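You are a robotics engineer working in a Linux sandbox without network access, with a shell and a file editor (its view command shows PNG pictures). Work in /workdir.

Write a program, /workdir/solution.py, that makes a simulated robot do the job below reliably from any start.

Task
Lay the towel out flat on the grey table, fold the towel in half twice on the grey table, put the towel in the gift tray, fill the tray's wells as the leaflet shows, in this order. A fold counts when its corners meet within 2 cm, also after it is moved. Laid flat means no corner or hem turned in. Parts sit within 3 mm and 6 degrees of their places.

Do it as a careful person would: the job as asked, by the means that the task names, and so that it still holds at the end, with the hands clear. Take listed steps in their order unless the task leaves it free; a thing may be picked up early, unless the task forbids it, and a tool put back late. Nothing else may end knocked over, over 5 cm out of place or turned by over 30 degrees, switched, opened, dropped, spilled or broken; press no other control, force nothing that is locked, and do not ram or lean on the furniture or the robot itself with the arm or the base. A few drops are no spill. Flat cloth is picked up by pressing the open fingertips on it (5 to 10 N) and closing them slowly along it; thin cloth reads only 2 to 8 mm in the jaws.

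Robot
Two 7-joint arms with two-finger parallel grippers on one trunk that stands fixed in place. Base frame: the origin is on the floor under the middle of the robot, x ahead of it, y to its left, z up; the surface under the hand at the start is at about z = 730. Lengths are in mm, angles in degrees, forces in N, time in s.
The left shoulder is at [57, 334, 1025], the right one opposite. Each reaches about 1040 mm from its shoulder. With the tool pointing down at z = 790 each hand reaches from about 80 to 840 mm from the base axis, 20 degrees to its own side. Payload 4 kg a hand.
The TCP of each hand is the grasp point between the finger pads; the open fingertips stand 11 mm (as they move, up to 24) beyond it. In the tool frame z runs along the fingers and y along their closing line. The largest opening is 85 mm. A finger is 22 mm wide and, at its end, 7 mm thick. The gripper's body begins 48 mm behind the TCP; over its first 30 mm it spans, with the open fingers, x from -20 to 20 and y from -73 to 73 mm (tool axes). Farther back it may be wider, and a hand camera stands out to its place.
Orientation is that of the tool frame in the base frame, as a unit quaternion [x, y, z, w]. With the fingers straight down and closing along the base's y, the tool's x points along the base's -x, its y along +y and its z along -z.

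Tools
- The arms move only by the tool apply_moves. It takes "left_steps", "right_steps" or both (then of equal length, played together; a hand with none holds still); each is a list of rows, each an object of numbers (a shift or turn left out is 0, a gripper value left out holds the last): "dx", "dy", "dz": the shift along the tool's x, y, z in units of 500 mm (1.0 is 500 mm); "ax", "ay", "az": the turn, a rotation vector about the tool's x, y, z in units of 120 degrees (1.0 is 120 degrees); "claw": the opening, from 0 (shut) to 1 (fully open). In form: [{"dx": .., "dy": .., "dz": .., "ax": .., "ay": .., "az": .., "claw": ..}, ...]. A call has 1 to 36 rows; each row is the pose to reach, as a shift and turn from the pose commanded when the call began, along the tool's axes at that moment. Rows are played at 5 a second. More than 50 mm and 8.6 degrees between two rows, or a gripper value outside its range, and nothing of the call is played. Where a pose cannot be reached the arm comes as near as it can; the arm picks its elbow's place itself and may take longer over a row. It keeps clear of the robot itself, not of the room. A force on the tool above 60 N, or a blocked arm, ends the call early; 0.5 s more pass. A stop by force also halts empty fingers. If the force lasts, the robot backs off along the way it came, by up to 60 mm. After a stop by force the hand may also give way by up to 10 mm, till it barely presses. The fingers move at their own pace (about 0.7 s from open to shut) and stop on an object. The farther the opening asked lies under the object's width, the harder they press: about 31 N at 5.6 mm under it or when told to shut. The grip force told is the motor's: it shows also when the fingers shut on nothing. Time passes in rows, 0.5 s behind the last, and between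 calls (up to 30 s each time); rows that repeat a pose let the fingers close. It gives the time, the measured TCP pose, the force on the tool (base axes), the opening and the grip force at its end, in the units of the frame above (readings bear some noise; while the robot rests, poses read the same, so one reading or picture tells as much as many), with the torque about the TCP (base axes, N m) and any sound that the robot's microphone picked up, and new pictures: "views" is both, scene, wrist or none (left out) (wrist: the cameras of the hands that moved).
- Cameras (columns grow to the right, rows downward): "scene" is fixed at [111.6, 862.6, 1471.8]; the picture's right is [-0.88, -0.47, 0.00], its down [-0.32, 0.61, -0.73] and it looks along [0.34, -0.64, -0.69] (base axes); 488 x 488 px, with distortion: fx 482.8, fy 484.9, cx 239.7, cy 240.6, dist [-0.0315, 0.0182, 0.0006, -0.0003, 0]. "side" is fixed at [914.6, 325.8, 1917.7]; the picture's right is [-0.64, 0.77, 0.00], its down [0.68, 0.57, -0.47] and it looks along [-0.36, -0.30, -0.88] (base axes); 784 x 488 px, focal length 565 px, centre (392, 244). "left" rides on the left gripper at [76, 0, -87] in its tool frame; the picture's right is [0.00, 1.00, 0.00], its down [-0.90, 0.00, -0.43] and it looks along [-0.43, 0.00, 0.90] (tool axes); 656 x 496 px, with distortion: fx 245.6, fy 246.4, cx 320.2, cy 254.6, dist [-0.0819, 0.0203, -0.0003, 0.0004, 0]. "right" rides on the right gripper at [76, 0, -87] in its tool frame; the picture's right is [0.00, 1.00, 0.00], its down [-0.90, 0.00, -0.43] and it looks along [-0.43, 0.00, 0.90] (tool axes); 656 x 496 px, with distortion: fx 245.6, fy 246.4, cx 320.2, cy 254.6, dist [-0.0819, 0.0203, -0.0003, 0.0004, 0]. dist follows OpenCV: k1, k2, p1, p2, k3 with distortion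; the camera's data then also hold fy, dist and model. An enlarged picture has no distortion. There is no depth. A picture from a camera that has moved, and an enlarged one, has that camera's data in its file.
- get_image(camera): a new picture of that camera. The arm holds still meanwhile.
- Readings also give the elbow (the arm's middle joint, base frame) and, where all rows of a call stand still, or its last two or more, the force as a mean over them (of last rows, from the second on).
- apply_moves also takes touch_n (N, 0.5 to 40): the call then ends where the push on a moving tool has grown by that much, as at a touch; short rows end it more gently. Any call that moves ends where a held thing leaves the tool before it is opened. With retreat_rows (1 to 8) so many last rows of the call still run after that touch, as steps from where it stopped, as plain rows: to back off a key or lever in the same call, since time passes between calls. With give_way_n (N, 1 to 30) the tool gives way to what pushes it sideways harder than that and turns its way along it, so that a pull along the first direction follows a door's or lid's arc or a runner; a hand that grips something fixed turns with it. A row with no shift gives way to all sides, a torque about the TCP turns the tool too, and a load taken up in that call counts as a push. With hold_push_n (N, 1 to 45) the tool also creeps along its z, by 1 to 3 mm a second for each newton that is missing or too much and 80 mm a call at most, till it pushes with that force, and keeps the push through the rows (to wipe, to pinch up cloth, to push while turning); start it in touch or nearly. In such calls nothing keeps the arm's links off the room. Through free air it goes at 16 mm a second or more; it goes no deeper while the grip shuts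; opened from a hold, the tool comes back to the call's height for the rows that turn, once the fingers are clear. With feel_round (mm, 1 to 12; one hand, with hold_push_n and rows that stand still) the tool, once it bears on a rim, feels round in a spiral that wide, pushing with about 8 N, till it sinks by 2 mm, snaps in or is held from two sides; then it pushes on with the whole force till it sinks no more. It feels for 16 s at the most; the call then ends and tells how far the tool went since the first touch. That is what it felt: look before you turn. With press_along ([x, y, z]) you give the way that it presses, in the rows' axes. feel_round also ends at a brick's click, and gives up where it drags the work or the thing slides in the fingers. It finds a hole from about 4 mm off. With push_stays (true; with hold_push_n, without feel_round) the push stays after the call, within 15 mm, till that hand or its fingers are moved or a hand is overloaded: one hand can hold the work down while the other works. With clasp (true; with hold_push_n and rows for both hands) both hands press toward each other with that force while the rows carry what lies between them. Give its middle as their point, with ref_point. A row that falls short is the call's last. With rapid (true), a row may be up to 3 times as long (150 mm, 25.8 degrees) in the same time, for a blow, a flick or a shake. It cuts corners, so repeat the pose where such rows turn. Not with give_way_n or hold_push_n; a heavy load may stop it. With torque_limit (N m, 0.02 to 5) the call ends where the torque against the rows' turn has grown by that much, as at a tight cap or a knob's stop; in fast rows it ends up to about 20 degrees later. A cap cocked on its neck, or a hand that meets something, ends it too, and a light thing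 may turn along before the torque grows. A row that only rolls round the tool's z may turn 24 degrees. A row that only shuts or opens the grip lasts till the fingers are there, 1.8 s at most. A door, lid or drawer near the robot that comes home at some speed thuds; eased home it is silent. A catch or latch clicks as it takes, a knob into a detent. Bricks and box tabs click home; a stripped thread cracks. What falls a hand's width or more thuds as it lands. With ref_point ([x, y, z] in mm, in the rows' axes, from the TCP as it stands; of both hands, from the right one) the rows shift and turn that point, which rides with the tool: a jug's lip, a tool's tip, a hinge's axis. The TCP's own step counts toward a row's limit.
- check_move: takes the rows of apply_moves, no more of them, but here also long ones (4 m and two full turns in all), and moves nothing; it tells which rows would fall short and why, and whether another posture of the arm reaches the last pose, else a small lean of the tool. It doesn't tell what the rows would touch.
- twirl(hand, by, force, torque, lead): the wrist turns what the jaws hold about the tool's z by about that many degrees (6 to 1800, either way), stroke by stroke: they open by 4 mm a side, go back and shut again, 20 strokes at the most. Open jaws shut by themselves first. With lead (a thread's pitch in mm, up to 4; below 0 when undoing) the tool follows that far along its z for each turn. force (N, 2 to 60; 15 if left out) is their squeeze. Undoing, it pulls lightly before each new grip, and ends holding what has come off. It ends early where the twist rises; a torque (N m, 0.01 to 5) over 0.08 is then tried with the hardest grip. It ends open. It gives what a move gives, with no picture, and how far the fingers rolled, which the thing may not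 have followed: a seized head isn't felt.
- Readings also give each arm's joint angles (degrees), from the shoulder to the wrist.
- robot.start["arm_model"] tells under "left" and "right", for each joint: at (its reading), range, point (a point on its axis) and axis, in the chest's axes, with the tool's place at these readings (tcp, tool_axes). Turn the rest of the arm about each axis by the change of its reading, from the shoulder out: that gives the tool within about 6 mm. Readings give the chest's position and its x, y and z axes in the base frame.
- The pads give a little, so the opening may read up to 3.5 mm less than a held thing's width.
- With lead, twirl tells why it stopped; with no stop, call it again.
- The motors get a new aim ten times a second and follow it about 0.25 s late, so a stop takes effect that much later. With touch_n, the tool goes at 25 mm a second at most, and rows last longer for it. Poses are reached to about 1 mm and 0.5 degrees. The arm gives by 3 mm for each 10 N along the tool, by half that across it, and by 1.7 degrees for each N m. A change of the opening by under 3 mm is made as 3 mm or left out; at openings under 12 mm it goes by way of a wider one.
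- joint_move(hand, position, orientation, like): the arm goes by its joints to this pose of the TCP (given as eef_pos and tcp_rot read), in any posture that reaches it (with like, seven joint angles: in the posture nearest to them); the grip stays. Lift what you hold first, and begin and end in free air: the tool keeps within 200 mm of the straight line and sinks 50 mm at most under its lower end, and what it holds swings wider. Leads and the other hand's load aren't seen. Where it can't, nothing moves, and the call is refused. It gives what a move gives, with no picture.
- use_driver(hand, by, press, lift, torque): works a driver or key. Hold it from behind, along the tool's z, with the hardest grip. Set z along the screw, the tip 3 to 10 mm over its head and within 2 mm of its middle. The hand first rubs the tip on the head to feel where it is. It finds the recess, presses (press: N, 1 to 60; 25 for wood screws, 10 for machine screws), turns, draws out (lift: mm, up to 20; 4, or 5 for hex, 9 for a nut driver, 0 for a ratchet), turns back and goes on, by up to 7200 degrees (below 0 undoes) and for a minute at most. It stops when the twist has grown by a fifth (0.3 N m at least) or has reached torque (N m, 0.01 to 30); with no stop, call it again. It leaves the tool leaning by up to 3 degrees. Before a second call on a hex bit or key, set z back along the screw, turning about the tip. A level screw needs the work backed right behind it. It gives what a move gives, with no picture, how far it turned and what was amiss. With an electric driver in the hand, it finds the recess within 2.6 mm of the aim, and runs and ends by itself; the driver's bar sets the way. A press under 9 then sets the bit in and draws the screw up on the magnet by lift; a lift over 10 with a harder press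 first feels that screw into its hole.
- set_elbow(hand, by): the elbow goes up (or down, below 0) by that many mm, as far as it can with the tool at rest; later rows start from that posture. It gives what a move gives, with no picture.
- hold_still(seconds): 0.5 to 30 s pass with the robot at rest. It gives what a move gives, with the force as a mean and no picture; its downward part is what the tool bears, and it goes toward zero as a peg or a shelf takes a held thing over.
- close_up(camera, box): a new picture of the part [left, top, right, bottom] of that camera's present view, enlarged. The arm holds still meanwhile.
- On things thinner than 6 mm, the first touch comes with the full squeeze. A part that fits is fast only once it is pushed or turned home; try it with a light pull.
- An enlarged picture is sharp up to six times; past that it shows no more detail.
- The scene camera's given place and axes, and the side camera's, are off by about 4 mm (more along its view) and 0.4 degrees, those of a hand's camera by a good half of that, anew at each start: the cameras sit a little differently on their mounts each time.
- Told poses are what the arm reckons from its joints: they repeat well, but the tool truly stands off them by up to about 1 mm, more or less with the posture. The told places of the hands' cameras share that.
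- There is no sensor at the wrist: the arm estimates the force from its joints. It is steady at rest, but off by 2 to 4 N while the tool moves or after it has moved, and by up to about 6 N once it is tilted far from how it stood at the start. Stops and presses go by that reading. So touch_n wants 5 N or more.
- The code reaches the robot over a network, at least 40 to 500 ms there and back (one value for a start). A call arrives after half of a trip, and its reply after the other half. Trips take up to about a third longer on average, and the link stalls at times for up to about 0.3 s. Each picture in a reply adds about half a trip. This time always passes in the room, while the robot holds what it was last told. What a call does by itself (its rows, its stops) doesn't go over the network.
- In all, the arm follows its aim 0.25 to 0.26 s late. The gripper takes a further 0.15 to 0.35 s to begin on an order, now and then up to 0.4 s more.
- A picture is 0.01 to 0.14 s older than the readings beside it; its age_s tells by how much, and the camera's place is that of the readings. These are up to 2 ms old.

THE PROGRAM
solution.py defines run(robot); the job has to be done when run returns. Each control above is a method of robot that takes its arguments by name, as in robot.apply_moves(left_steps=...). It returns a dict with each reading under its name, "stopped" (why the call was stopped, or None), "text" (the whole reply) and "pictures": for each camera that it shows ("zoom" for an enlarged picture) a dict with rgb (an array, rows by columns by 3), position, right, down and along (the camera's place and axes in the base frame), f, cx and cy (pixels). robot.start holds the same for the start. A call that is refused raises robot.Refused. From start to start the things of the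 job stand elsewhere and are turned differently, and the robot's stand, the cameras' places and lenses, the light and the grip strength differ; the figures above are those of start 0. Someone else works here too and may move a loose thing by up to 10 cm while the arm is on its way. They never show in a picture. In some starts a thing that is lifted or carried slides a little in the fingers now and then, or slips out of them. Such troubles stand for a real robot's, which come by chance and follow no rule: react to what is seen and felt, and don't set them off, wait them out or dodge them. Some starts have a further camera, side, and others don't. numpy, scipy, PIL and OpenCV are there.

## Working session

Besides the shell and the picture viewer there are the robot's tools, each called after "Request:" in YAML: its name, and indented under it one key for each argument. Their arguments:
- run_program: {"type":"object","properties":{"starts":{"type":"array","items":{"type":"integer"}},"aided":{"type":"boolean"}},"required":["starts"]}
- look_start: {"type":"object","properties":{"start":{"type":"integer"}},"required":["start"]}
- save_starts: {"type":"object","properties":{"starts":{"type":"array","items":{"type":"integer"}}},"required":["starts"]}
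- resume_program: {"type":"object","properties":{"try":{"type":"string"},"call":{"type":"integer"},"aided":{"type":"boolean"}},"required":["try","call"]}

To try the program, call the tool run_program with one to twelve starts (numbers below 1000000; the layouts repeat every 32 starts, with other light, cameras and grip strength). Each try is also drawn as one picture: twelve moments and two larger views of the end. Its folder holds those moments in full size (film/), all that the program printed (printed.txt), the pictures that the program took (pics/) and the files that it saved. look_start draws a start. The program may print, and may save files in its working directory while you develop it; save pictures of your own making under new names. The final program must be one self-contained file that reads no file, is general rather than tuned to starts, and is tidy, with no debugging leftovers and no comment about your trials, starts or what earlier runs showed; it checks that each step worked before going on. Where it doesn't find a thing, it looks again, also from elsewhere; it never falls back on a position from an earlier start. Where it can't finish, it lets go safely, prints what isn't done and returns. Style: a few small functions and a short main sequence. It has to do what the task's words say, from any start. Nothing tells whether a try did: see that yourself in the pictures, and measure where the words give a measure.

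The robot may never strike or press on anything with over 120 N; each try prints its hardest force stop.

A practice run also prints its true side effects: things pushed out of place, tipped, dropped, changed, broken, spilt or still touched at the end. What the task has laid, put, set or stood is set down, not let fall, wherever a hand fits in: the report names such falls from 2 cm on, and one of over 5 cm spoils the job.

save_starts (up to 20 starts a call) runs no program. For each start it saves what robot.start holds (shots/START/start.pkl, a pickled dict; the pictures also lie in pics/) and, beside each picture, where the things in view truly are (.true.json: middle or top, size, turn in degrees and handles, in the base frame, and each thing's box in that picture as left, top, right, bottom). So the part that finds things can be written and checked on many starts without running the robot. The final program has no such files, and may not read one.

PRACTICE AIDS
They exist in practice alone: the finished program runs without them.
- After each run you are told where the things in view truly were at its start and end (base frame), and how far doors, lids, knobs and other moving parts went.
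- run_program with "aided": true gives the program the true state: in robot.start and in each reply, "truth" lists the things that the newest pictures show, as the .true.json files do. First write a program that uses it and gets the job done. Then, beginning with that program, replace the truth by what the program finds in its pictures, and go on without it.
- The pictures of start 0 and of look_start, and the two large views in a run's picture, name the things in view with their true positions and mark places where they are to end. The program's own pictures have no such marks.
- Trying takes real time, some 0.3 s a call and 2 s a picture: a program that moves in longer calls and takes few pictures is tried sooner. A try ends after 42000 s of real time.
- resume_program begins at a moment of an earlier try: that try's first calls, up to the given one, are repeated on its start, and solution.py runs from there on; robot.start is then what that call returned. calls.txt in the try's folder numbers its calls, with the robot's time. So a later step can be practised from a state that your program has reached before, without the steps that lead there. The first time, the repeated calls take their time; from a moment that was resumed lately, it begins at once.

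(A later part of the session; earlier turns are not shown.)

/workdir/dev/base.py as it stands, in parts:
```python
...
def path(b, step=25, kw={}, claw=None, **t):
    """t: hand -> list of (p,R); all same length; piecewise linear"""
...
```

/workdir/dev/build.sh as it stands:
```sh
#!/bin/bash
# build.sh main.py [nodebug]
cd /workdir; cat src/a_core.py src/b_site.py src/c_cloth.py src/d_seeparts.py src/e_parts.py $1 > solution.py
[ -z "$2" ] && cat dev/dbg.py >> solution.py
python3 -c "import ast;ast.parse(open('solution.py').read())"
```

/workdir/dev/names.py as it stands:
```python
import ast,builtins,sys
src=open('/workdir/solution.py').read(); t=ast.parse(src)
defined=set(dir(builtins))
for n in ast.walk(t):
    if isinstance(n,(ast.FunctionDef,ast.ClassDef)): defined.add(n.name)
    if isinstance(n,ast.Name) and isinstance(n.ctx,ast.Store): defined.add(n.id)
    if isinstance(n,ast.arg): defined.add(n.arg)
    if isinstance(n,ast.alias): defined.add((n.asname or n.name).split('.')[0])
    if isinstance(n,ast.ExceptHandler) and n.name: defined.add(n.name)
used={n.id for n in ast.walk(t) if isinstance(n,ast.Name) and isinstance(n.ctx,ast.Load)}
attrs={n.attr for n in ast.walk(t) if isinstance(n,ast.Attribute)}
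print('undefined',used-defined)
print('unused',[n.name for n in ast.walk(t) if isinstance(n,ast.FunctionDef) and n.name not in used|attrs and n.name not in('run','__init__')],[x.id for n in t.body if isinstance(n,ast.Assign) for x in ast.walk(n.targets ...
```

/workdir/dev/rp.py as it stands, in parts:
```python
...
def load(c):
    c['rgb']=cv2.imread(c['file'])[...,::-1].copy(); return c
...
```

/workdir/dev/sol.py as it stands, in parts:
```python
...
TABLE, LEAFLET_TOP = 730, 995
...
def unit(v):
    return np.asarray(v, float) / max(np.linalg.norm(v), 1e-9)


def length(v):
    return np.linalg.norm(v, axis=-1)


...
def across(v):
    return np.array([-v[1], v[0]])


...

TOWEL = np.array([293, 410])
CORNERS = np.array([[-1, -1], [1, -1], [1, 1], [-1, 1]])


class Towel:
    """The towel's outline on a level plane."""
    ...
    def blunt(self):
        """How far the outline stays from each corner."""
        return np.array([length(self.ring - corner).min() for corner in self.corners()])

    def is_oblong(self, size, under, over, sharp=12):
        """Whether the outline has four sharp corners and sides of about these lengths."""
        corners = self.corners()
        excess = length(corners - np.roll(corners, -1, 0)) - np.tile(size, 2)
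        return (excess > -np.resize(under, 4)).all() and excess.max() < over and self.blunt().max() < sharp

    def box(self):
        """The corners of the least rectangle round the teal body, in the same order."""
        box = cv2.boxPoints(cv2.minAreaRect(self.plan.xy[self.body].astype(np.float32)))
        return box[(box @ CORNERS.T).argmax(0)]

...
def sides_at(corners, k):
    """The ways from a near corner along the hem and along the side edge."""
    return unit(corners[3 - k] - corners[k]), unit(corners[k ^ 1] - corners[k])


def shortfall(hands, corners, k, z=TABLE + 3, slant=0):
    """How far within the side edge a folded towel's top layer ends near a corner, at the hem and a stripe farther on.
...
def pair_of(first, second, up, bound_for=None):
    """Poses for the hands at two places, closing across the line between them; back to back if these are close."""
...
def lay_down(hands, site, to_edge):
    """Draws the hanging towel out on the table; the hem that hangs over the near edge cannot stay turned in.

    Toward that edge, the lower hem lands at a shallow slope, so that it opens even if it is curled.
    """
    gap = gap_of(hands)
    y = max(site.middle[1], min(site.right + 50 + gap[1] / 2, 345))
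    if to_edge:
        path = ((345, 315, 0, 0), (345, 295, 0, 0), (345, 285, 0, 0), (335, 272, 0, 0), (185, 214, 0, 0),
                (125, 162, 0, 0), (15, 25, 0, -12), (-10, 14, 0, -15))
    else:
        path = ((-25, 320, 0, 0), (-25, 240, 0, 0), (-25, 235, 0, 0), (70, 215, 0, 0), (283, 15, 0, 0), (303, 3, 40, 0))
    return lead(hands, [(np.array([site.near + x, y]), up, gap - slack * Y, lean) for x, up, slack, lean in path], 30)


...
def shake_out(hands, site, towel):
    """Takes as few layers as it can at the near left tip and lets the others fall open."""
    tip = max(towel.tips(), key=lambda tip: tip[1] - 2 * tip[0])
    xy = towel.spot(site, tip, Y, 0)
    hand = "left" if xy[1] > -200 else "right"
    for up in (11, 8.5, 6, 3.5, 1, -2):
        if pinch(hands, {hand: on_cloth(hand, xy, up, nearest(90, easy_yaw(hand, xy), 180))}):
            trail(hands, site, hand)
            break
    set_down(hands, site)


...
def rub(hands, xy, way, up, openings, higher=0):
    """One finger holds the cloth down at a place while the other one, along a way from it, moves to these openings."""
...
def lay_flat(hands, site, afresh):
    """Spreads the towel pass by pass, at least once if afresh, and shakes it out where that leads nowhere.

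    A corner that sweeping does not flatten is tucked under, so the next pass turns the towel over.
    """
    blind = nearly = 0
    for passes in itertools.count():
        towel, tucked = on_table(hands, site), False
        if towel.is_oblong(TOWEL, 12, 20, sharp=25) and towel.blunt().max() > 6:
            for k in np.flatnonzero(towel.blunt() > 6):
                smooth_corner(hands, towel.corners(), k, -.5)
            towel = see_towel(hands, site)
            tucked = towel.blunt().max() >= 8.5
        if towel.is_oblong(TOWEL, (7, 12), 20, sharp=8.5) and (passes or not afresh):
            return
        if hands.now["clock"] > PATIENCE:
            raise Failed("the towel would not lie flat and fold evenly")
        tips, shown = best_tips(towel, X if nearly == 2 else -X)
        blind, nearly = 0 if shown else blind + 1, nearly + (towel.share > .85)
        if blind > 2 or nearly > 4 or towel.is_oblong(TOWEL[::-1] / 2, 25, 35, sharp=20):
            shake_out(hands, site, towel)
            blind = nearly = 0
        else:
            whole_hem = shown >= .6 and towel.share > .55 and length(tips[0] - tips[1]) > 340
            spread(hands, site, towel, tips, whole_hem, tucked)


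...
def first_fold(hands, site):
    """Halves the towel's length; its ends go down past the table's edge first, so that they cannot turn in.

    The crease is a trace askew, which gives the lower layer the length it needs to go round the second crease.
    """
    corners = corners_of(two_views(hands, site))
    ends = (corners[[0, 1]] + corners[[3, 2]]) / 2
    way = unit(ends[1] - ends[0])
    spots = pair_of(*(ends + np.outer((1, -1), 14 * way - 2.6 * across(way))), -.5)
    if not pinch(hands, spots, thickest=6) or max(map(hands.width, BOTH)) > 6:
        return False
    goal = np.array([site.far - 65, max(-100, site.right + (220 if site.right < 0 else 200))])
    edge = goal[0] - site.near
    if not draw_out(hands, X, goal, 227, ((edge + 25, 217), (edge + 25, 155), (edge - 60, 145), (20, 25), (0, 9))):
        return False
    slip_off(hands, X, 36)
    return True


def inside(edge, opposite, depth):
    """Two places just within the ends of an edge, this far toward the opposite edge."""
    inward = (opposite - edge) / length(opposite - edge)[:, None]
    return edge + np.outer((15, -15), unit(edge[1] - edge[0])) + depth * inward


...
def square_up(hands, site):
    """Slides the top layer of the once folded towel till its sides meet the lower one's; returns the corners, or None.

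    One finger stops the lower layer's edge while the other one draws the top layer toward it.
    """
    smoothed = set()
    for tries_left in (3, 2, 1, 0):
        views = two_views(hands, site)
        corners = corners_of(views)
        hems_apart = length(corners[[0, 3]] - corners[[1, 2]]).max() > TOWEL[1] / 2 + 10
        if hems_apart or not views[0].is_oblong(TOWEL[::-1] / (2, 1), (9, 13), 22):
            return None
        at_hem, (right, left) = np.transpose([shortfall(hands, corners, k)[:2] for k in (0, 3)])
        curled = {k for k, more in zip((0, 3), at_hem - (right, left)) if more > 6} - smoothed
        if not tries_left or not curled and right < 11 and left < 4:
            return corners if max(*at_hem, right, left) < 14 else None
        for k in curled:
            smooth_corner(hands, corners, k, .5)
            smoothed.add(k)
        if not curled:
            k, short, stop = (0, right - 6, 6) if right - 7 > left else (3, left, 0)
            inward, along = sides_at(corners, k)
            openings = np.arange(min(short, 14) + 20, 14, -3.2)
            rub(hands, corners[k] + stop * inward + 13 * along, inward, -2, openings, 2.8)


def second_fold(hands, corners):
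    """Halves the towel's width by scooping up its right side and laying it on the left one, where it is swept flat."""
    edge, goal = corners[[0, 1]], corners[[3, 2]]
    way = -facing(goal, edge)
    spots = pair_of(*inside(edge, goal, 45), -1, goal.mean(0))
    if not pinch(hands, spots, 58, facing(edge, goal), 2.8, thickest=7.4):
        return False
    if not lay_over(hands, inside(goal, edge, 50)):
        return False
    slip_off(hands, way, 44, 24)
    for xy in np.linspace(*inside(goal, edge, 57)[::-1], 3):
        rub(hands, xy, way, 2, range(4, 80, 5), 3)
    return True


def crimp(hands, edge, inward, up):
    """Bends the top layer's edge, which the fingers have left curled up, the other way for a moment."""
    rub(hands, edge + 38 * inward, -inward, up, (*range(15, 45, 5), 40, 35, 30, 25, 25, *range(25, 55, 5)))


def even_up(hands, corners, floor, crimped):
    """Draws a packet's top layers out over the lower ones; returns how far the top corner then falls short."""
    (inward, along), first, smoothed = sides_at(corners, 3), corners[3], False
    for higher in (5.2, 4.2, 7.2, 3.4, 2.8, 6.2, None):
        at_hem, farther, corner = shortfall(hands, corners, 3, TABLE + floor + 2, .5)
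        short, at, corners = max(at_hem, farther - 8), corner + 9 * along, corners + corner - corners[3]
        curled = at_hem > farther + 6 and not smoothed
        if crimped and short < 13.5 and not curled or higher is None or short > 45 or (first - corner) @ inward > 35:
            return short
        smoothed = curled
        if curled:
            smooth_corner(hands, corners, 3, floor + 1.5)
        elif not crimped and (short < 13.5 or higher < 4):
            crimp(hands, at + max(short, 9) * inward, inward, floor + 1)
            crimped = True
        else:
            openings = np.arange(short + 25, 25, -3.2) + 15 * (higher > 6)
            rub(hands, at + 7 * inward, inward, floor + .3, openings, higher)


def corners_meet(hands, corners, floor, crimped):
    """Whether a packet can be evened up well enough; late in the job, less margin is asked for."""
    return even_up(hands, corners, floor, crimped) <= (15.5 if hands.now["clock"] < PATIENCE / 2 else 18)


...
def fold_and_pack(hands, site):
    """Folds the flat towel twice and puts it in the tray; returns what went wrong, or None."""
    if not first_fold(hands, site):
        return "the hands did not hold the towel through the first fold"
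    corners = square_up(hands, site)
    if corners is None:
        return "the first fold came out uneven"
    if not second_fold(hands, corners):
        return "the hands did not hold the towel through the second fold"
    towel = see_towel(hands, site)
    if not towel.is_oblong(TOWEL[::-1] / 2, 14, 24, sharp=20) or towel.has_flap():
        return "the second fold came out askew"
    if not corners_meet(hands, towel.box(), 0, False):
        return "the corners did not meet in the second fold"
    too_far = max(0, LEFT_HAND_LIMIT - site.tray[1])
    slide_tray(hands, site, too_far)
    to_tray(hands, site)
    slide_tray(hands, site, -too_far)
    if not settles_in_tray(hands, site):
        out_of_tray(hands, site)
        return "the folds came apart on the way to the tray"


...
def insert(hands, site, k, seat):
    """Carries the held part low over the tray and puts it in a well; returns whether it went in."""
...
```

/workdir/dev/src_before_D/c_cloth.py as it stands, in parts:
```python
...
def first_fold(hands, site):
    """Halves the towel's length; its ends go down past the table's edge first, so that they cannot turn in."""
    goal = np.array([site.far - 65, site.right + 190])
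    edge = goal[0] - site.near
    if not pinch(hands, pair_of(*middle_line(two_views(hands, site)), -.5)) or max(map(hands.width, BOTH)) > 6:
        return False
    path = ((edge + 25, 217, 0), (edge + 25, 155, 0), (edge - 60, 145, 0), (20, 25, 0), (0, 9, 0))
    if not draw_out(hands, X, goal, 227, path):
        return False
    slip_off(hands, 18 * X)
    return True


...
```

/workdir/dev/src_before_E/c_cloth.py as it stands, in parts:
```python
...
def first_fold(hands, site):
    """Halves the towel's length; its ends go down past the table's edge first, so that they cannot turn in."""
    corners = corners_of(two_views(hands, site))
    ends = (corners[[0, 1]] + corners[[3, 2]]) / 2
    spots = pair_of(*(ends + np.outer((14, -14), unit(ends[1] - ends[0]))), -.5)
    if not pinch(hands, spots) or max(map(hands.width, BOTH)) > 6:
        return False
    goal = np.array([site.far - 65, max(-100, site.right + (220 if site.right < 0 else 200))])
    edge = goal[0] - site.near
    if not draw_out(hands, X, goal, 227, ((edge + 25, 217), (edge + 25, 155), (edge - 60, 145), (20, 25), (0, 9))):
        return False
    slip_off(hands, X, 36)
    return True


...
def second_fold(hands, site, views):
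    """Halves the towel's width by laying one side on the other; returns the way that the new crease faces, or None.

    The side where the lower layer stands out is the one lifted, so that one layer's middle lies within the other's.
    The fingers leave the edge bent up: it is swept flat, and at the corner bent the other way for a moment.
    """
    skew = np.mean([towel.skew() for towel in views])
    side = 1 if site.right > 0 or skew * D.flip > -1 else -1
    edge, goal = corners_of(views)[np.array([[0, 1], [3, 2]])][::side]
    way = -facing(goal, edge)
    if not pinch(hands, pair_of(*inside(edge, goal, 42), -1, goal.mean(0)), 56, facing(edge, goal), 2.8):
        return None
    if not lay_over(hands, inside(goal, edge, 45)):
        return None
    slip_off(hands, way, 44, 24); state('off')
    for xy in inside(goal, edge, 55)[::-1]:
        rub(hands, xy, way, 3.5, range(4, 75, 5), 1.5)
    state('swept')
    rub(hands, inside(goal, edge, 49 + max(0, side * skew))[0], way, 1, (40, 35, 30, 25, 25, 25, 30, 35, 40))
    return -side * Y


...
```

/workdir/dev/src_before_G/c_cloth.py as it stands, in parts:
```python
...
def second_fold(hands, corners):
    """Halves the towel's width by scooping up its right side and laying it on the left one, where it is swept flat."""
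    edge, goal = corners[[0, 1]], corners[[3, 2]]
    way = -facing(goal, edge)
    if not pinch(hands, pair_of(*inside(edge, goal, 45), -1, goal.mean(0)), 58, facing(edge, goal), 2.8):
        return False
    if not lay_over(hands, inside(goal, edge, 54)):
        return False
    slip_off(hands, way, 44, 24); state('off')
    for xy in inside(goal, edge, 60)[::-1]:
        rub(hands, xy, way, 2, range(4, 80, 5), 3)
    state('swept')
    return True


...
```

```bash
cd /workdir; cp -r src dev/src_169; python3 - <<'E'
p='src/c_cloth.py'; s=open(p).read()
def R(a,b):
    global s
    assert s.count(a)==1,a; s=s.replace(a,b)
R('''so that they cannot turn in.

    The crease is a trace askew, which gives the lower layer the length it needs to go round the second crease.
    """
''','''so that they cannot turn in."""
''')
R('''    way = unit(ends[1] - ends[0])
    spots = pair_of(*(ends + np.outer((1, -1), 14 * way - 2.6 * across(way))), -.5)
''','''    spots = pair_of(*(ends + np.outer((14, -14), unit(ends[1] - ends[0]))), -.5)
''')
R("excess.max() < over and self.blunt().max() < sharp","excess.max() < over and (self.blunt() < sharp).all()")
R("views[0].is_oblong(TOWEL[::-1] / (2, 1), (9, 13), 22):","views[0].is_oblong(HALVED, (9, 13), 22, sharp=(12, 20, 20, 12)):")
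R("> TOWEL[1] / 2 + 10","> HALVED[0] + 10")
R("TOWEL = np.array([293, 410])\n","TOWEL = np.array([293, 410])\nHALVED, PACKET = TOWEL[::-1] / (2, 1), TOWEL[::-1] / 2\n")
R("if not towel.is_oblong(TOWEL[::-1] / 2, 14, 24, sharp=20)","if not towel.is_oblong(PACKET, 14, 24, sharp=20)")
R('''        if blind > 2 or nearly > 4 or towel.is_oblong(TOWEL[::-1] / 2, 25, 35, sharp=20):''','''        if blind > 2 or nearly > 4 or any(towel.is_oblong(size, 25, 35, sharp=25) for size in (HALVED, PACKET)):''')
R("for up in (11, 8.5, 6, 3.5, 1, -2):","for up in (11, 8.5, 6, 4, 2.5, 1, -2):")
R("inside(goal, edge, 50)","inside(goal, edge, 55)"); R("inside(goal, edge, 57)","inside(goal, edge, 60)")
R("((345, 315, 0, 0), (345, 295, 0, 0), (345, 285, 0, 0), (335, 272, 0, 0),","((340, 315, 0, 0), (340, 295, 0, 0), (340, 285, 0, 0), (330, 272, 0, 0),")
R("(220 if site.right < 0 else 200)","(220 if site.right < 0 else 194)")
R('''def even_up(hands, corners, floor, crimped):''','''def jog(hands, corners, by, floor, higher):
    """One finger holds a packet's edge down while the other one, this much higher, draws the top layers toward it."""
    inward, along = sides_at(corners, 3)
    openings = np.arange(by + 25, 25, -3.2) + 15 * (higher > 6)
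    rub(hands, corners[3] + 9 * along + 7 * inward, inward, floor + .3, openings, higher)


def overhangs(hands, corners):
    """Whether an upper layer juts out and hides the lower ones; alone under the holding finger, it slides along."""
    short, _, before = shortfall(hands, corners, 3, TABLE + 2, .5)
    corners = corners + before - corners[3]
    jog(hands, corners, np.clip(short, 12, 30), 0, 5.2)
    return (before - shortfall(hands, corners, 3, TABLE + 2, .5)[2]) @ sides_at(corners, 3)[0] > 6.5


def even_up(hands, corners, floor, crimped):''')
R('''        short, at, corners = max(at_hem, farther - 8), corner + 9 * along, corners + corner - corners[3]''','''        short, corners = max(at_hem, farther - 8), corners + corner - corners[3]''')
R("crimp(hands, at + max(short, 9) * inward,","crimp(hands, corner + 9 * along + max(short, 9) * inward,")
R('''            openings = np.arange(short + 25, 25, -3.2) + 15 * (higher > 6)
            rub(hands, at + 7 * inward, inward, floor + .3, openings, higher)
''','''            jog(hands, corners, short, floor, higher)
''')
R("    if not corners_meet(hands, towel.box(), 0, False):","    if overhangs(hands, towel.box()) or not corners_meet(hands, towel.box(), 0, False):")
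open(p,'w').write(s)
E
dev/build.sh src/f_main.py nodebug; python3 dev/names.py; awk 'length>120' solution.py; dev/mksol.sh; python3 - <<'E'
import sys,pickle,glob; sys.path.insert(0,'/workdir/dev')
from sol import *
for d in sorted(glob.glob('/workdir/runs/16[69]_*/')+glob.glob('/workdir/runs/159_*/')):
  for f in sorted(glob.glob(d+'*_towel.jpg')):
    D=pickle.load(open(f[:-3]+'pkl','rb')); t=[t for t in D['truth'] or [] if t['name']=='towel']
    if not t or not .38<t[0]['lies_open']<.66: continue
    T=Towel(D['cam'],*D['args']); c=np.array(t[0]['own_corners']); near=sum(length(a-b)<60 for a in c for b in c)-4
    h=T.is_oblong(HALVED,25,35,sharp=25)
    if h or near==4: print(f[14:],h,near)
E
```

```text
undefined set()
unused [] []
159_start34/s41_towel.jpg True 4
159_start76/s14_towel.jpg True 4
166_start228/s35_towel.jpg True 4
169_start227/s16_towel.jpg True 4
169_start236/s18_towel.jpg True 4
169_start238/s17_towel.jpg True 4
169_start238/s32_towel.jpg True 4
169_start239/s26_towel.jpg True 4
```

```bash
cd /workdir && wc solution.py && python3 dev/names.py; python3 -c "import ast;ast.parse(open('solution.py').read())"; grep -n "PATIENCE\|truth\|open(" solution.py | head -20; ls dev; cat dev/build.sh
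```

```text
 1646 10842 80640 solution.py
undefined set()
unused [] []
609:PATIENCE = 2400              # s, after which the towel is not spread again
866:        if hands.now["clock"] > PATIENCE:
1026:    return even_up(hands, corners, floor, crimped) <= (15.5 if hands.now["clock"] < PATIENCE / 2 else 18)
base.py
bl.py
build.sh
clean_143.py
clean_146.py
cn.py
cn2.py
cn3.py
cn_034.pkl
cn_049.pkl
coh.py
cur.py
dbg.py
e1.py
e2.py
e3.py
e4.py
e5.py
ev.py
ev_210.jpg
ev_212.jpg
ev_213.jpg
ev_214.jpg
ev_215.jpg
ev_216.jpg
ev_217.jpg
ev_218.jpg
ev_219.jpg
ev_220.jpg
ev_221.jpg
ev_222.jpg
fl.py
fl2.py
fs.py
hid.pkl
hid.py
hid2.py
hm.pkl
hm.py
hm2.py
hm3.py
kin.py
lf.py
lf.sh
lg.sh
m.jpg
m.png
m1.jpg
m1.png
m2.png
mid.py
mk.sh
mkp.sh
mkq.sh
mksol.sh
mkt.sh
mo.py
mont.py
names.py
ov.py
ov2.py
ov3.py
p1.py
pl.py
plot.py
q1.py
q10.py
q11.py
q12.py
q2.py
q3.py
q4.py
q5.py
q6.py
q7.py
q8.py
q9.py
qh.py
r1.py
r2.py
r3.py
rc.py
rows.py
rp.py
s1.py
s2.py
s3.py
s4.py
s5.py
s6.py
s7.py
s8.py
se.py
sh.py
sh.sh
sh2.py
shear.py
sk.py
sk2.py
sk3.py
sol.py
src_169
src_before_B
src_before_C
src_before_D
src_before_E
src_before_F
src_before_G
src_before_H
src_before_I
src_before_J
st.py
summ.py
summ.txt
summ2.py
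t1.py
t2.py
t3.py
t4.py
t5.py
t6.py
t7.py
t8.py
t9.py
tk.py
tm.py
tr.py
v1.py
v2.py
v2m.py
w1.py
wd.log
wd.pkl
wd.py
wd2.py
why.py
x1.py
x10.py
x11.py
x12.py
x13.py
x14.py
x15.py
x16.py
x17.py
x2.py
x3.py
x4.py
x5.py
x6.py
x7.py
x8.py
x9.py
xh.py
y1.py
y10.py
y2.py
y3.py
y4.py
y5.py
y6.py
y7.py
y8.py
y9.py
yh.py
z1.py
z10.py
z11.py
z12.py
z13.py
z14.py
z2.py
z3.py
z4.py
z5.py
z6.py
z7.py
z8.py
z8b.py
z9.py
zh.py
zp.py
#!/bin/bash
# build.sh main.py [nodebug]
cd /workdir; cat src/a_core.py src/b_site.py src/c_cloth.py src/d_seeparts.py src/e_parts.py $1 > solution.py
[ -z "$2" ] && cat dev/dbg.py >> solution.py
python3 -c "import ast;ast.parse(open('solution.py').read())"
```

Request:
run_program:
  starts: [242,243,244,245,246,247,248,249,250,251]

```text
start 242: the program ran to its end; ended at 1103 s after 473 calls; force stops 0; side effects: none; picture: runs/171_start242/film.png
truly, at the start (base frame, mm): towel middle [403.0, -114.0, 753.0], its own corners [[364.0, -22.0, 731.0], [364.0, -145.0, 731.0], [377.0, -246.0, 748.0], [490.0, -91.0, 731.0]], 19% lying open; grey table top [515.0, -145.0, 730.0], turned -90.0 degrees; gift tray top [375.0, -449.0, 735.0], turned -90.0 degrees; cedar block middle [251.0, 187.0, 752.0], turned 45.0 degrees; cedar block middle [484.0, 92.0, 752.0], turned -65.0 degrees; soap bar middle [550.0, 121.0, 752.0], turned 113.0 degrees; teal mending spool middle [343.0, 165.0, 753.0], turned 164.0 degrees; yellow mending spool middle [469.0, 266.0, 753.0], turned -75.0 degrees; cream mending spool middle [239.0, 10.0, 753.0], turned -137.0 degrees; gift tray leaflet middle [706.0, -390.0, 863.0], turned -87.0 degrees; gift tray middle [375.0, -475.0, 745.0], turned -90.0 degrees
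truly, at the end (base frame, mm): towel middle [363.0, -467.0, 740.0], its own corners [[262.0, -409.0, 736.0], [258.0, -409.0, 737.0], [256.0, -409.0, 744.0], [257.0, -413.0, 747.0]], 25% lying open; grey table top [515.0, -145.0, 730.0], turned -90.0 degrees; gift tray top [375.0, -449.0, 735.0], turned -90.0 degrees; cedar block middle [385.0, -589.0, 762.0], turned 0.0 degrees; cedar block middle [425.0, -588.0, 762.0], turned -90.0 degrees; soap bar middle [477.0, -590.0, 762.0], turned 90.0 degrees; teal mending spool middle [262.0, -588.0, 763.0], turned 140.0 degrees; yellow mending spool middle [303.0, -588.0, 763.0], turned -110.0 degrees; cream mending spool middle [343.0, -589.0, 763.0], turned -115.0 degrees; gift tray middle [375.0, -475.0, 745.0], turned -90.0 degrees; stretcher middle [430.0, -732.0, 747.0], turned 0.0 degrees; loom beam middle [424.0, -790.0, 743.0], turned -90.0 degrees; gift tray leaflet middle [706.0, -390.0, 863.0], turned -87.0 degrees; cross rail middle [430.0, -848.0, 736.0], turned 0.0 degrees; hand wheel middle [250.0, -760.0, 761.0], turned 90.0 degrees; keeper strip middle [430.0, -900.0, 735.0], turned -90.0 degrees
Done: the folded towel is in the gift tray and the six wells are filled.

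start 243: the program ran to its end; ended at 2723 s after 1241 calls; force stops 0; side effects: none; picture: runs/171_start243/film.png
truly, at the start (base frame, mm): towel middle [655.0, 48.0, 754.0], its own corners [[632.0, 175.0, 731.0], [611.0, 33.0, 731.0], [566.0, -81.0, 736.0], [753.0, 91.0, 749.0]], 21% lying open; grey table top [715.0, 55.0, 730.0], turned -90.0 degrees; gift tray top [575.0, -249.0, 735.0], turned -90.0 degrees; cedar block middle [525.0, 372.0, 752.0], turned -154.0 degrees; cedar block middle [676.0, 504.0, 752.0], turned -70.0 degrees; soap bar middle [816.0, 382.0, 752.0], turned -81.0 degrees; teal mending spool middle [703.0, 414.0, 753.0], turned 175.0 degrees; yellow mending spool middle [493.0, 306.0, 753.0], turned -145.0 degrees; cream mending spool middle [536.0, 515.0, 753.0], turned -84.0 degrees; gift tray middle [575.0, -275.0, 745.0], turned -90.0 degrees
truly, at the end (base frame, mm): towel middle [548.0, -237.0, 741.0], its own corners [[471.0, -152.0, 739.0], [475.0, -161.0, 736.0], [460.0, -150.0, 747.0], [468.0, -142.0, 736.0]], 26% lying open; grey table top [715.0, 55.0, 730.0], turned -90.0 degrees; gift tray top [575.0, -247.0, 735.0], turned -91.0 degrees; cedar block middle [581.0, -387.0, 762.0], turned 179.0 degrees; cedar block middle [621.0, -387.0, 762.0], turned -90.0 degrees; soap bar middle [674.0, -388.0, 762.0], turned -90.0 degrees; teal mending spool middle [459.0, -386.0, 763.0], turned 142.0 degrees; yellow mending spool middle [500.0, -386.0, 763.0], turned -170.0 degrees; cream mending spool middle [540.0, -387.0, 763.0], turned -131.0 degrees; gift tray middle [575.0, -273.0, 745.0], turned -91.0 degrees; stretcher middle [630.0, -532.0, 747.0], turned 0.0 degrees; loom beam middle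 [624.0, -590.0, 743.0], turned -90.0 degrees; hand wheel middle [450.0, -560.0, 761.0], turned 90.0 degrees; cross rail middle [630.0, -648.0, 736.0], turned 0.0 degrees; gift tray leaflet middle [883.0, -95.0, 863.0], turned -77.0 degrees; keeper strip middle [630.0, -700.0, 735.0], turned -90.0 degrees
Beginning anew at 340 s: the hands did not hold the towel through the first fold.
Beginning anew at 425 s: the hands did not hold the towel through the first fold.
Beginning anew at 512 s: the hands did not hold the towel through the first fold.
Beginning anew at 692 s: the hands did not hold the towel through the first fold.
Beginning anew at 776 s: the hands did not hold the towel through the first fold.
Beginning anew at 860 s: the hands did not hold the towel through the first fold.
Beginning anew at 958 s: the hands did not hold the towel through the first fold.
Beginning anew at 1047 s: the hands did not hold the towel through the first fold.
Beginning anew at 1168 s: the hands did not hold the towel through the first fold.
Beginning anew at 1252 s: the hands did not hold the towel through the first fold.
Beginning anew at 1337 s: the hands did not hold the towel through the first fold.
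Beginning anew at 1421 s: the hands did not hold the towel through the first fold.
Beginning anew at 1506 s: the hands did not hold the towel through the first fold.
Beginning anew at 1593 s: the hands did not hold the towel through the first fold.
Beginning anew at 1677 s: the hands did not hold the towel through the first fold.
Beginning anew at 1762 s: the hands did not hold the towel through the first fold.
Beginning anew at 1848 s: the hands did not hold the towel through the first fold.
Beginning anew at 1934 s: the hands did not hold the towel through the first fold.
Done: the folded towel is in the gift tray and the six wells are filled.

start 244: the program ran to its end; ended at 1159 s after 487 calls; force stops 0; side effects: none; picture: runs/171_start244/film.png
truly, at the start (base frame, mm): towel middle [484.0, 94.0, 753.0], its own corners [[462.0, 194.0, 739.0], [444.0, 107.0, 731.0], [433.0, -15.0, 733.0], [578.0, 149.0, 731.0]], 22% lying open; grey table top [565.0, 5.0, 730.0], turned -90.0 degrees; gift tray top [425.0, -299.0, 735.0], turned -90.0 degrees; cedar block middle [370.0, 342.0, 752.0], turned -162.0 degrees; cedar block middle [311.0, 316.0, 752.0], turned -40.0 degrees; soap bar middle [426.0, 263.0, 752.0], turned 3.0 degrees; teal mending spool middle [335.0, 401.0, 753.0], turned 8.0 degrees; yellow mending spool middle [462.0, 389.0, 753.0], turned 90.0 degrees; cream mending spool middle [674.0, 270.0, 753.0], turned 144.0 degrees; gift tray leaflet middle [757.0, -105.0, 863.0], turned -89.0 degrees; gift tray middle [425.0, -325.0, 745.0], turned -90.0 degrees
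truly, at the end (base frame, mm): towel middle [417.0, -312.0, 739.0], its own corners [[327.0, -230.0, 738.0], [326.0, -231.0, 736.0], [327.0, -237.0, 749.0], [328.0, -231.0, 739.0]], 25% lying open; grey table top [565.0, 5.0, 730.0], turned -90.0 degrees; gift tray top [425.0, -299.0, 735.0], turned -90.0 degrees; cedar block middle [473.0, -440.0, 762.0], turned -180.0 degrees; cedar block middle [433.0, -439.0, 762.0], turned -90.0 degrees; soap bar middle [525.0, -440.0, 762.0], turned 90.0 degrees; teal mending spool middle [311.0, -439.0, 763.0], turned 37.0 degrees; yellow mending spool middle [351.0, -439.0, 763.0], turned 46.0 degrees; cream mending spool middle [393.0, -438.0, 763.0], turned 112.0 degrees; gift tray middle [425.0, -325.0, 745.0], turned -90.0 degrees; stretcher middle [480.0, -582.0, 747.0], turned 0.0 degrees; loom beam middle [474.0, -640.0, 743.0], turned -90.0 degrees; hand wheel middle [300.0, -610.0, 761.0], turned 90.0 degrees; cross rail middle [480.0, -698.0, 736.0], turned 0.0 degrees; keeper strip middle [480.0, -750.0, 735.0], turned -90.0 degrees; thumb nut middle [300.0, -680.0, 736.0], turned -90.0 degrees
Done: the folded towel is in the gift tray and the six wells are filled.

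start 245: the program ran to its end; ended at 1618 s after 688 calls; force stops 0; side effects: none; picture: runs/171_start245/film.png
truly, at the start (base frame, mm): towel middle [392.0, 44.0, 756.0], its own corners [[353.0, 164.0, 734.0], [344.0, 38.0, 731.0], [363.0, -91.0, 733.0], [486.0, 87.0, 731.0]], 21% lying open; grey table top [515.0, -45.0, 730.0], turned -90.0 degrees; gift tray top [375.0, -349.0, 735.0], turned -90.0 degrees; cedar block middle [533.0, 213.0, 752.0], turned -95.0 degrees; cedar block middle [371.0, 204.0, 752.0], turned -92.0 degrees; soap bar middle [435.0, 423.0, 752.0], turned 87.0 degrees; teal mending spool middle [539.0, 297.0, 753.0], turned -105.0 degrees; yellow mending spool middle [342.0, 263.0, 753.0], turned 57.0 degrees; cream mending spool middle [608.0, 337.0, 753.0], turned -95.0 degrees; gift tray leaflet middle [644.0, -305.0, 863.0], turned -91.0 degrees; gift tray middle [375.0, -375.0, 745.0], turned -90.0 degrees
truly, at the end (base frame, mm): towel middle [365.0, -367.0, 740.0], its own corners [[263.0, -296.0, 737.0], [268.0, -300.0, 736.0], [271.0, -296.0, 750.0], [269.0, -294.0, 740.0]], 25% lying open; grey table top [515.0, -45.0, 730.0], turned -90.0 degrees; gift tray top [375.0, -349.0, 735.0], turned -90.0 degrees; cedar block middle [697.0, 298.0, 752.0], turned -82.0 degrees; cedar block middle [638.0, 238.0, 752.0], turned -79.0 degrees; soap bar middle [435.0, 423.0, 752.0], turned 87.0 degrees; teal mending spool middle [261.0, -488.0, 763.0], turned -142.0 degrees; yellow mending spool middle [302.0, -488.0, 763.0], turned -21.0 degrees; cream mending spool middle [360.0, -127.0, 745.0], turned -180.0 degrees; gift tray middle [375.0, -375.0, 745.0], turned -90.0 degrees; stretcher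 middle [430.0, -632.0, 747.0], turned 0.0 degrees; hand wheel middle [250.0, -660.0, 761.0], turned 90.0 degrees; gift tray leaflet middle [644.0, -305.0, 863.0], turned -91.0 degrees; loom beam middle [424.0, -690.0, 743.0], turned -90.0 degrees; cross rail middle [430.0, -748.0, 736.0], turned 0.0 degrees; thumb nut middle [250.0, -730.0, 736.0], turned -90.0 degrees
Not done: filling the wells (well 3 (cream) and those after it are still empty).

start 246: the program ran to its end; ended at 958 s after 467 calls; force stops 0; side effects: none; picture: runs/171_start246/film.png
truly, at the start (base frame, mm): towel middle [576.0, 51.0, 752.0], its own corners [[590.0, 168.0, 736.0], [540.0, 40.0, 731.0], [532.0, -47.0, 783.0], [669.0, 89.0, 731.0]], 20% lying open; gift tray top [475.0, -249.0, 735.0], turned -90.0 degrees; cedar block middle [369.0, 294.0, 752.0], turned 116.0 degrees; cedar block middle [544.0, 421.0, 752.0], turned -22.0 degrees; soap bar middle [435.0, 342.0, 752.0], turned 169.0 degrees; teal mending spool middle [629.0, 298.0, 753.0], turned -98.0 degrees; yellow mending spool middle [501.0, 329.0, 753.0], turned 156.0 degrees; cream mending spool middle [338.0, 414.0, 753.0], turned 80.0 degrees; gift tray leaflet middle [785.0, -171.0, 863.0], turned -99.0 degrees; gift tray middle [475.0, -275.0, 745.0], turned -90.0 degrees
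truly, at the end (base frame, mm): towel middle [462.0, -259.0, 740.0], its own corners [[366.0, -183.0, 740.0], [368.0, -185.0, 738.0], [370.0, -187.0, 753.0], [381.0, -200.0, 741.0]], 25% lying open; grey table top [615.0, 55.0, 730.0], turned -90.0 degrees; gift tray top [475.0, -249.0, 735.0], turned -90.0 degrees; cedar block middle [524.0, -388.0, 762.0], turned 90.0 degrees; cedar block middle [484.0, -389.0, 762.0], turned -90.0 degrees; soap bar middle [575.0, -389.0, 762.0], turned 90.0 degrees; teal mending spool middle [362.0, -389.0, 763.0], turned -124.0 degrees; yellow mending spool middle [402.0, -389.0, 763.0], turned 125.0 degrees; cream mending spool middle [443.0, -389.0, 763.0], turned 33.0 degrees; gift tray middle [475.0, -275.0, 745.0], turned -90.0 degrees; stretcher middle [530.0, -532.0, 747.0], turned 0.0 degrees; loom beam middle [524.0, -590.0, 743.0], turned -90.0 degrees; gift tray leaflet middle [785.0, -171.0, 863.0], turned -99.0 degrees; cross rail middle [530.0, -648.0, 736.0], turned 0.0 degrees; hand wheel middle [350.0, -560.0, 761.0], turned 90.0 degrees; keeper strip middle [530.0, -700.0, 735.0], turned -90.0 degrees
Done: the folded towel is in the gift tray and the six wells are filled.

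start 247: the program ran to its end; ended at 1014 s after 409 calls; force stops 0; side effects: none; picture: runs/171_start247/film.png
truly, at the start (base frame, mm): towel middle [392.0, -114.0, 751.0], its own corners [[381.0, -12.0, 731.0], [357.0, -121.0, 731.0], [330.0, -241.0, 735.0], [421.0, -87.0, 731.0]], 20% lying open; grey table top [565.0, -195.0, 730.0], turned -90.0 degrees; gift tray top [425.0, -499.0, 735.0], turned -90.0 degrees; cedar block middle [351.0, 117.0, 752.0], turned 35.0 degrees; cedar block middle [354.0, 203.0, 752.0], turned 96.0 degrees; soap bar middle [464.0, 166.0, 752.0], turned 60.0 degrees; teal mending spool middle [618.0, 206.0, 753.0], turned -159.0 degrees; yellow mending spool middle [697.0, 110.0, 753.0], turned -80.0 degrees; cream mending spool middle [602.0, -36.0, 753.0], turned 102.0 degrees; gift tray leaflet middle [720.0, -466.0, 863.0], turned -87.0 degrees; gift tray middle [425.0, -525.0, 745.0], turned -90.0 degrees; stretcher middle [480.0, -782.0, 747.0], turned 0.0 degrees
truly, at the end (base frame, mm): towel middle [412.0, -523.0, 741.0], its own corners [[304.0, -476.0, 749.0], [304.0, -471.0, 744.0], [302.0, -471.0, 738.0], [301.0, -472.0, 736.0]], 25% lying open; grey table top [565.0, -195.0, 730.0], turned -90.0 degrees; gift tray top [424.0, -495.0, 735.0], turned -90.0 degrees; cedar block middle [472.0, -636.0, 762.0], turned 0.0 degrees; cedar block middle [432.0, -636.0, 762.0], turned 90.0 degrees; soap bar middle [524.0, -636.0, 762.0], turned 90.0 degrees; teal mending spool middle [309.0, -635.0, 763.0], turned 176.0 degrees; yellow mending spool middle [351.0, -635.0, 763.0], turned -98.0 degrees; cream mending spool middle [392.0, -636.0, 763.0], turned 98.0 degrees; gift tray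 middle [424.0, -521.0, 745.0], turned -90.0 degrees; stretcher middle [480.0, -782.0, 747.0], turned 0.0 degrees; gift tray leaflet middle [720.0, -466.0, 863.0], turned -87.0 degrees; loom beam middle [474.0, -840.0, 743.0], turned -90.0 degrees; hand wheel middle [300.0, -810.0, 761.0], turned 90.0 degrees; cross rail middle [480.0, -898.0, 736.0], turned 0.0 degrees; keeper strip middle [480.0, -950.0, 735.0], turned -90.0 degrees
Done: the folded towel is in the gift tray and the six wells are filled.

start 248: the program ran to its end; ended at 1447 s after 700 calls; force stops 0; side effects: none; picture: runs/171_start248/film.png
truly, at the start (base frame, mm): towel middle [549.0, -28.0, 752.0], its own corners [[571.0, 80.0, 731.0], [506.0, -35.0, 731.0], [442.0, -136.0, 731.0], [601.0, 15.0, 731.0]], 21% lying open; grey table top [615.0, -45.0, 730.0], turned -90.0 degrees; gift tray top [475.0, -349.0, 735.0], turned -90.0 degrees; cedar block middle [427.0, 353.0, 752.0], turned -21.0 degrees; cedar block middle [449.0, 283.0, 752.0], turned -99.0 degrees; soap bar middle [493.0, 399.0, 752.0], turned 71.0 degrees; teal mending spool middle [659.0, 214.0, 753.0], turned -62.0 degrees; yellow mending spool middle [347.0, 159.0, 753.0], turned 47.0 degrees; cream mending spool middle [474.0, 210.0, 753.0], turned -58.0 degrees; gift tray middle [475.0, -375.0, 745.0], turned -90.0 degrees; gift tray leaflet middle [769.0, -184.0, 863.0], turned -99.0 degrees
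truly, at the end (base frame, mm): towel middle [464.0, -364.0, 740.0], its own corners [[361.0, -301.0, 736.0], [362.0, -303.0, 739.0], [360.0, -299.0, 741.0], [365.0, -304.0, 754.0]], 25% lying open; grey table top [615.0, -45.0, 730.0], turned -90.0 degrees; gift tray top [475.0, -350.0, 735.0], turned -90.0 degrees; cedar block middle [483.0, -491.0, 762.0], turned -90.0 degrees; cedar block middle [523.0, -491.0, 762.0], turned 180.0 degrees; soap bar middle [576.0, -491.0, 762.0], turned 90.0 degrees; teal mending spool middle [361.0, -489.0, 763.0], turned -82.0 degrees; yellow mending spool middle [402.0, -491.0, 763.0], turned 22.0 degrees; cream mending spool middle [442.0, -490.0, 763.0], turned -72.0 degrees; gift tray middle [475.0, -376.0, 745.0], turned -90.0 degrees; stretcher middle [530.0, -632.0, 747.0], turned 0.0 degrees; loom beam middle [524.0, -690.0, 743.0], turned -90.0 degrees; cross rail middle [530.0, -748.0, 736.0], turned 0.0 degrees; hand wheel middle [350.0, -660.0, 761.0], turned 90.0 degrees; keeper strip middle [530.0, -800.0, 735.0], turned -90.0 degrees; gift tray leaflet middle [769.0, -184.0, 863.0], turned -99.0 degrees
Beginning anew at 569 s: the folds came apart on the way to the tray.
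Done: the folded towel is in the gift tray and the six wells are filled.

start 249: the program ran to its end; ended at 1390 s after 681 calls; force stops 0; side effects: none; picture: runs/171_start249/film.png
truly, at the start (base frame, mm): towel middle [522.0, 42.0, 754.0], its own corners [[481.0, 149.0, 744.0], [481.0, 29.0, 731.0], [505.0, -106.0, 731.0], [569.0, 122.0, 731.0]], 21% lying open; grey table top [615.0, -45.0, 730.0], turned -90.0 degrees; gift tray top [475.0, -349.0, 735.0], turned -90.0 degrees; cedar block middle [488.0, 232.0, 752.0], turned 132.0 degrees; cedar block middle [692.0, 320.0, 752.0], turned -126.0 degrees; soap bar middle [520.0, 349.0, 752.0], turned -159.0 degrees; teal mending spool middle [386.0, 241.0, 753.0], turned 133.0 degrees; yellow mending spool middle [543.0, 285.0, 753.0], turned 155.0 degrees; cream mending spool middle [339.0, 166.0, 753.0], turned -167.0 degrees; gift tray middle [475.0, -375.0, 745.0], turned -90.0 degrees; gift tray leaflet middle [784.0, -202.0, 863.0], turned -88.0 degrees
truly, at the end (base frame, mm): towel middle [463.0, -358.0, 740.0], its own corners [[373.0, -278.0, 740.0], [378.0, -282.0, 751.0], [368.0, -281.0, 737.0], [367.0, -280.0, 739.0]], 26% lying open; grey table top [615.0, -45.0, 730.0], turned -90.0 degrees; gift tray top [477.0, -349.0, 735.0], turned -90.0 degrees; cedar block middle [486.0, -489.0, 762.0], turned -180.0 degrees; cedar block middle [526.0, -490.0, 762.0], turned -180.0 degrees; soap bar middle [577.0, -489.0, 762.0], turned -90.0 degrees; teal mending spool middle [362.0, -489.0, 763.0], turned 115.0 degrees; yellow mending spool middle [403.0, -489.0, 763.0], turned 128.0 degrees; cream mending spool middle [445.0, -489.0, 763.0], turned -169.0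 degrees; gift tray middle [477.0, -375.0, 745.0], turned -90.0 degrees; stretcher middle [530.0, -632.0, 747.0], turned 0.0 degrees; loom beam middle [524.0, -690.0, 743.0], turned -90.0 degrees; cross rail middle [530.0, -748.0, 736.0], turned 0.0 degrees; hand wheel middle [350.0, -660.0, 761.0], turned 90.0 degrees; gift tray leaflet middle [784.0, -202.0, 863.0], turned -88.0 degrees; keeper strip middle [530.0, -800.0, 735.0], turned -90.0 degrees
Done: the folded towel is in the gift tray and the six wells are filled.

start 250: the program ran to its end; ended at 2405 s after 1072 calls; force stops 0; side effects: none; picture: runs/171_start250/film.png
truly, at the start (base frame, mm): towel middle [414.0, -1.0, 753.0], its own corners [[404.0, 143.0, 737.0], [375.0, 1.0, 731.0], [326.0, -24.0, 731.0], [517.0, 6.0, 731.0]], 20% lying open; grey table top [565.0, 5.0, 730.0], turned -90.0 degrees; gift tray top [425.0, -299.0, 735.0], turned -90.0 degrees; cedar block middle [479.0, 286.0, 752.0], turned 26.0 degrees; cedar block middle [300.0, 400.0, 752.0], turned 58.0 degrees; soap bar middle [378.0, 249.0, 752.0], turned -126.0 degrees; teal mending spool middle [540.0, 374.0, 753.0], turned 180.0 degrees; yellow mending spool middle [599.0, 300.0, 753.0], turned -43.0 degrees; cream mending spool middle [511.0, 446.0, 753.0], turned 46.0 degrees; gift tray leaflet middle [707.0, -87.0, 863.0], turned -83.0 degrees; gift tray middle [425.0, -325.0, 745.0], turned -90.0 degrees
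truly, at the end (base frame, mm): towel middle [464.0, 50.0, 736.0], its own corners [[308.0, 234.0, 734.0], [429.0, -141.0, 738.0], [524.0, -71.0, 735.0], [507.0, 232.0, 733.0]], 63% lying open; grey table top [565.0, 5.0, 730.0], turned -90.0 degrees; gift tray top [425.0, -299.0, 735.0], turned -90.0 degrees; cedar block middle [436.0, 407.0, 752.0], turned 44.0 degrees; cedar block middle [300.0, 400.0, 752.0], turned 58.0 degrees; soap bar middle [361.0, 451.0, 752.0], turned -90.0 degrees; teal mending spool middle [587.0, 407.0, 753.0], turned -177.0 degrees; yellow mending spool middle [676.0, 362.0, 753.0], turned -43.0 degrees; cream mending spool middle [511.0, 446.0, 753.0], turned 46.0 degrees; gift tray middle [425.0, -325.0, 745.0], turned -90.0 degrees; stretcher middle [480.0, -582.0, 747.0], turned 0.0 degrees; hand wheel middle [300.0, -610.0, 761.0], turned 90.0 degrees; gift tray leaflet middle [707.0, -87.0, 863.0], turned -83.0 degrees; loom beam middle [474.0, -640.0, 743.0], turned -90.0 degrees
Beginning anew at 385 s: the corners did not meet in the second fold.
Beginning anew at 1036 s: the corners did not meet in the second fold.
Beginning anew at 1256 s: the first fold came out uneven.
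Beginning anew at 1645 s: the first fold came out uneven.
Beginning anew at 2287 s: the corners did not meet in the second fold.
Not done: folding and packing the towel, filling the wells (the towel would not lie flat and fold evenly).

start 251: the program ran to its end; ended at 1744 s after 764 calls; force stops 0; side effects: none; picture: runs/171_start251/film.png
truly, at the start (base frame, mm): towel middle [527.0, 14.0, 755.0], its own corners [[507.0, 94.0, 731.0], [489.0, 9.0, 731.0], [467.0, -109.0, 737.0], [637.0, 31.0, 731.0]], 20% lying open; grey table top [615.0, -45.0, 730.0], turned -90.0 degrees; gift tray top [475.0, -349.0, 735.0], turned -90.0 degrees; cedar block middle [557.0, 341.0, 752.0], turned 139.0 degrees; cedar block middle [354.0, 295.0, 752.0], turned -163.0 degrees; soap bar middle [421.0, 208.0, 752.0], turned -127.0 degrees; teal mending spool middle [631.0, 242.0, 753.0], turned -95.0 degrees; yellow mending spool middle [417.0, 371.0, 753.0], turned -5.0 degrees; cream mending spool middle [823.0, 243.0, 753.0], turned -25.0 degrees; gift tray middle [475.0, -375.0, 745.0], turned -90.0 degrees; gift tray leaflet middle [813.0, -315.0, 863.0], turned -85.0 degrees
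truly, at the end (base frame, mm): towel middle [461.0, -361.0, 741.0], its own corners [[357.0, -298.0, 743.0], [369.0, -298.0, 761.0], [365.0, -284.0, 737.0], [360.0, -302.0, 740.0]], 25% lying open; grey table top [615.0, -45.0, 730.0], turned -90.0 degrees; gift tray top [475.0, -349.0, 735.0], turned -90.0 degrees; cedar block middle [557.0, 341.0, 752.0], turned 139.0 degrees; cedar block middle [351.0, 420.0, 752.0], turned -139.0 degrees; soap bar middle [501.0, 404.0, 752.0], turned -99.0 degrees; teal mending spool middle [362.0, -488.0, 763.0], turned -118.0 degrees; yellow mending spool middle [403.0, -490.0, 763.0], turned -41.0 degrees; cream mending spool middle [823.0, 243.0, 753.0], turned -25.0 degrees; gift tray middle [475.0, -375.0, 745.0], turned -90.0 degrees; stretcher middle [530.0, -632.0, 747.0], turned 0.0 degrees; hand wheel middle [350.0, -660.0, 761.0], turned 90.0 degrees; gift tray leaflet middle [813.0, -315.0, 863.0], turned -85.0 degrees; loom beam middle [524.0, -690.0, 743.0], turned -90.0 degrees
Not done: filling the wells (well 3 (cream) and those after it are still empty).
```

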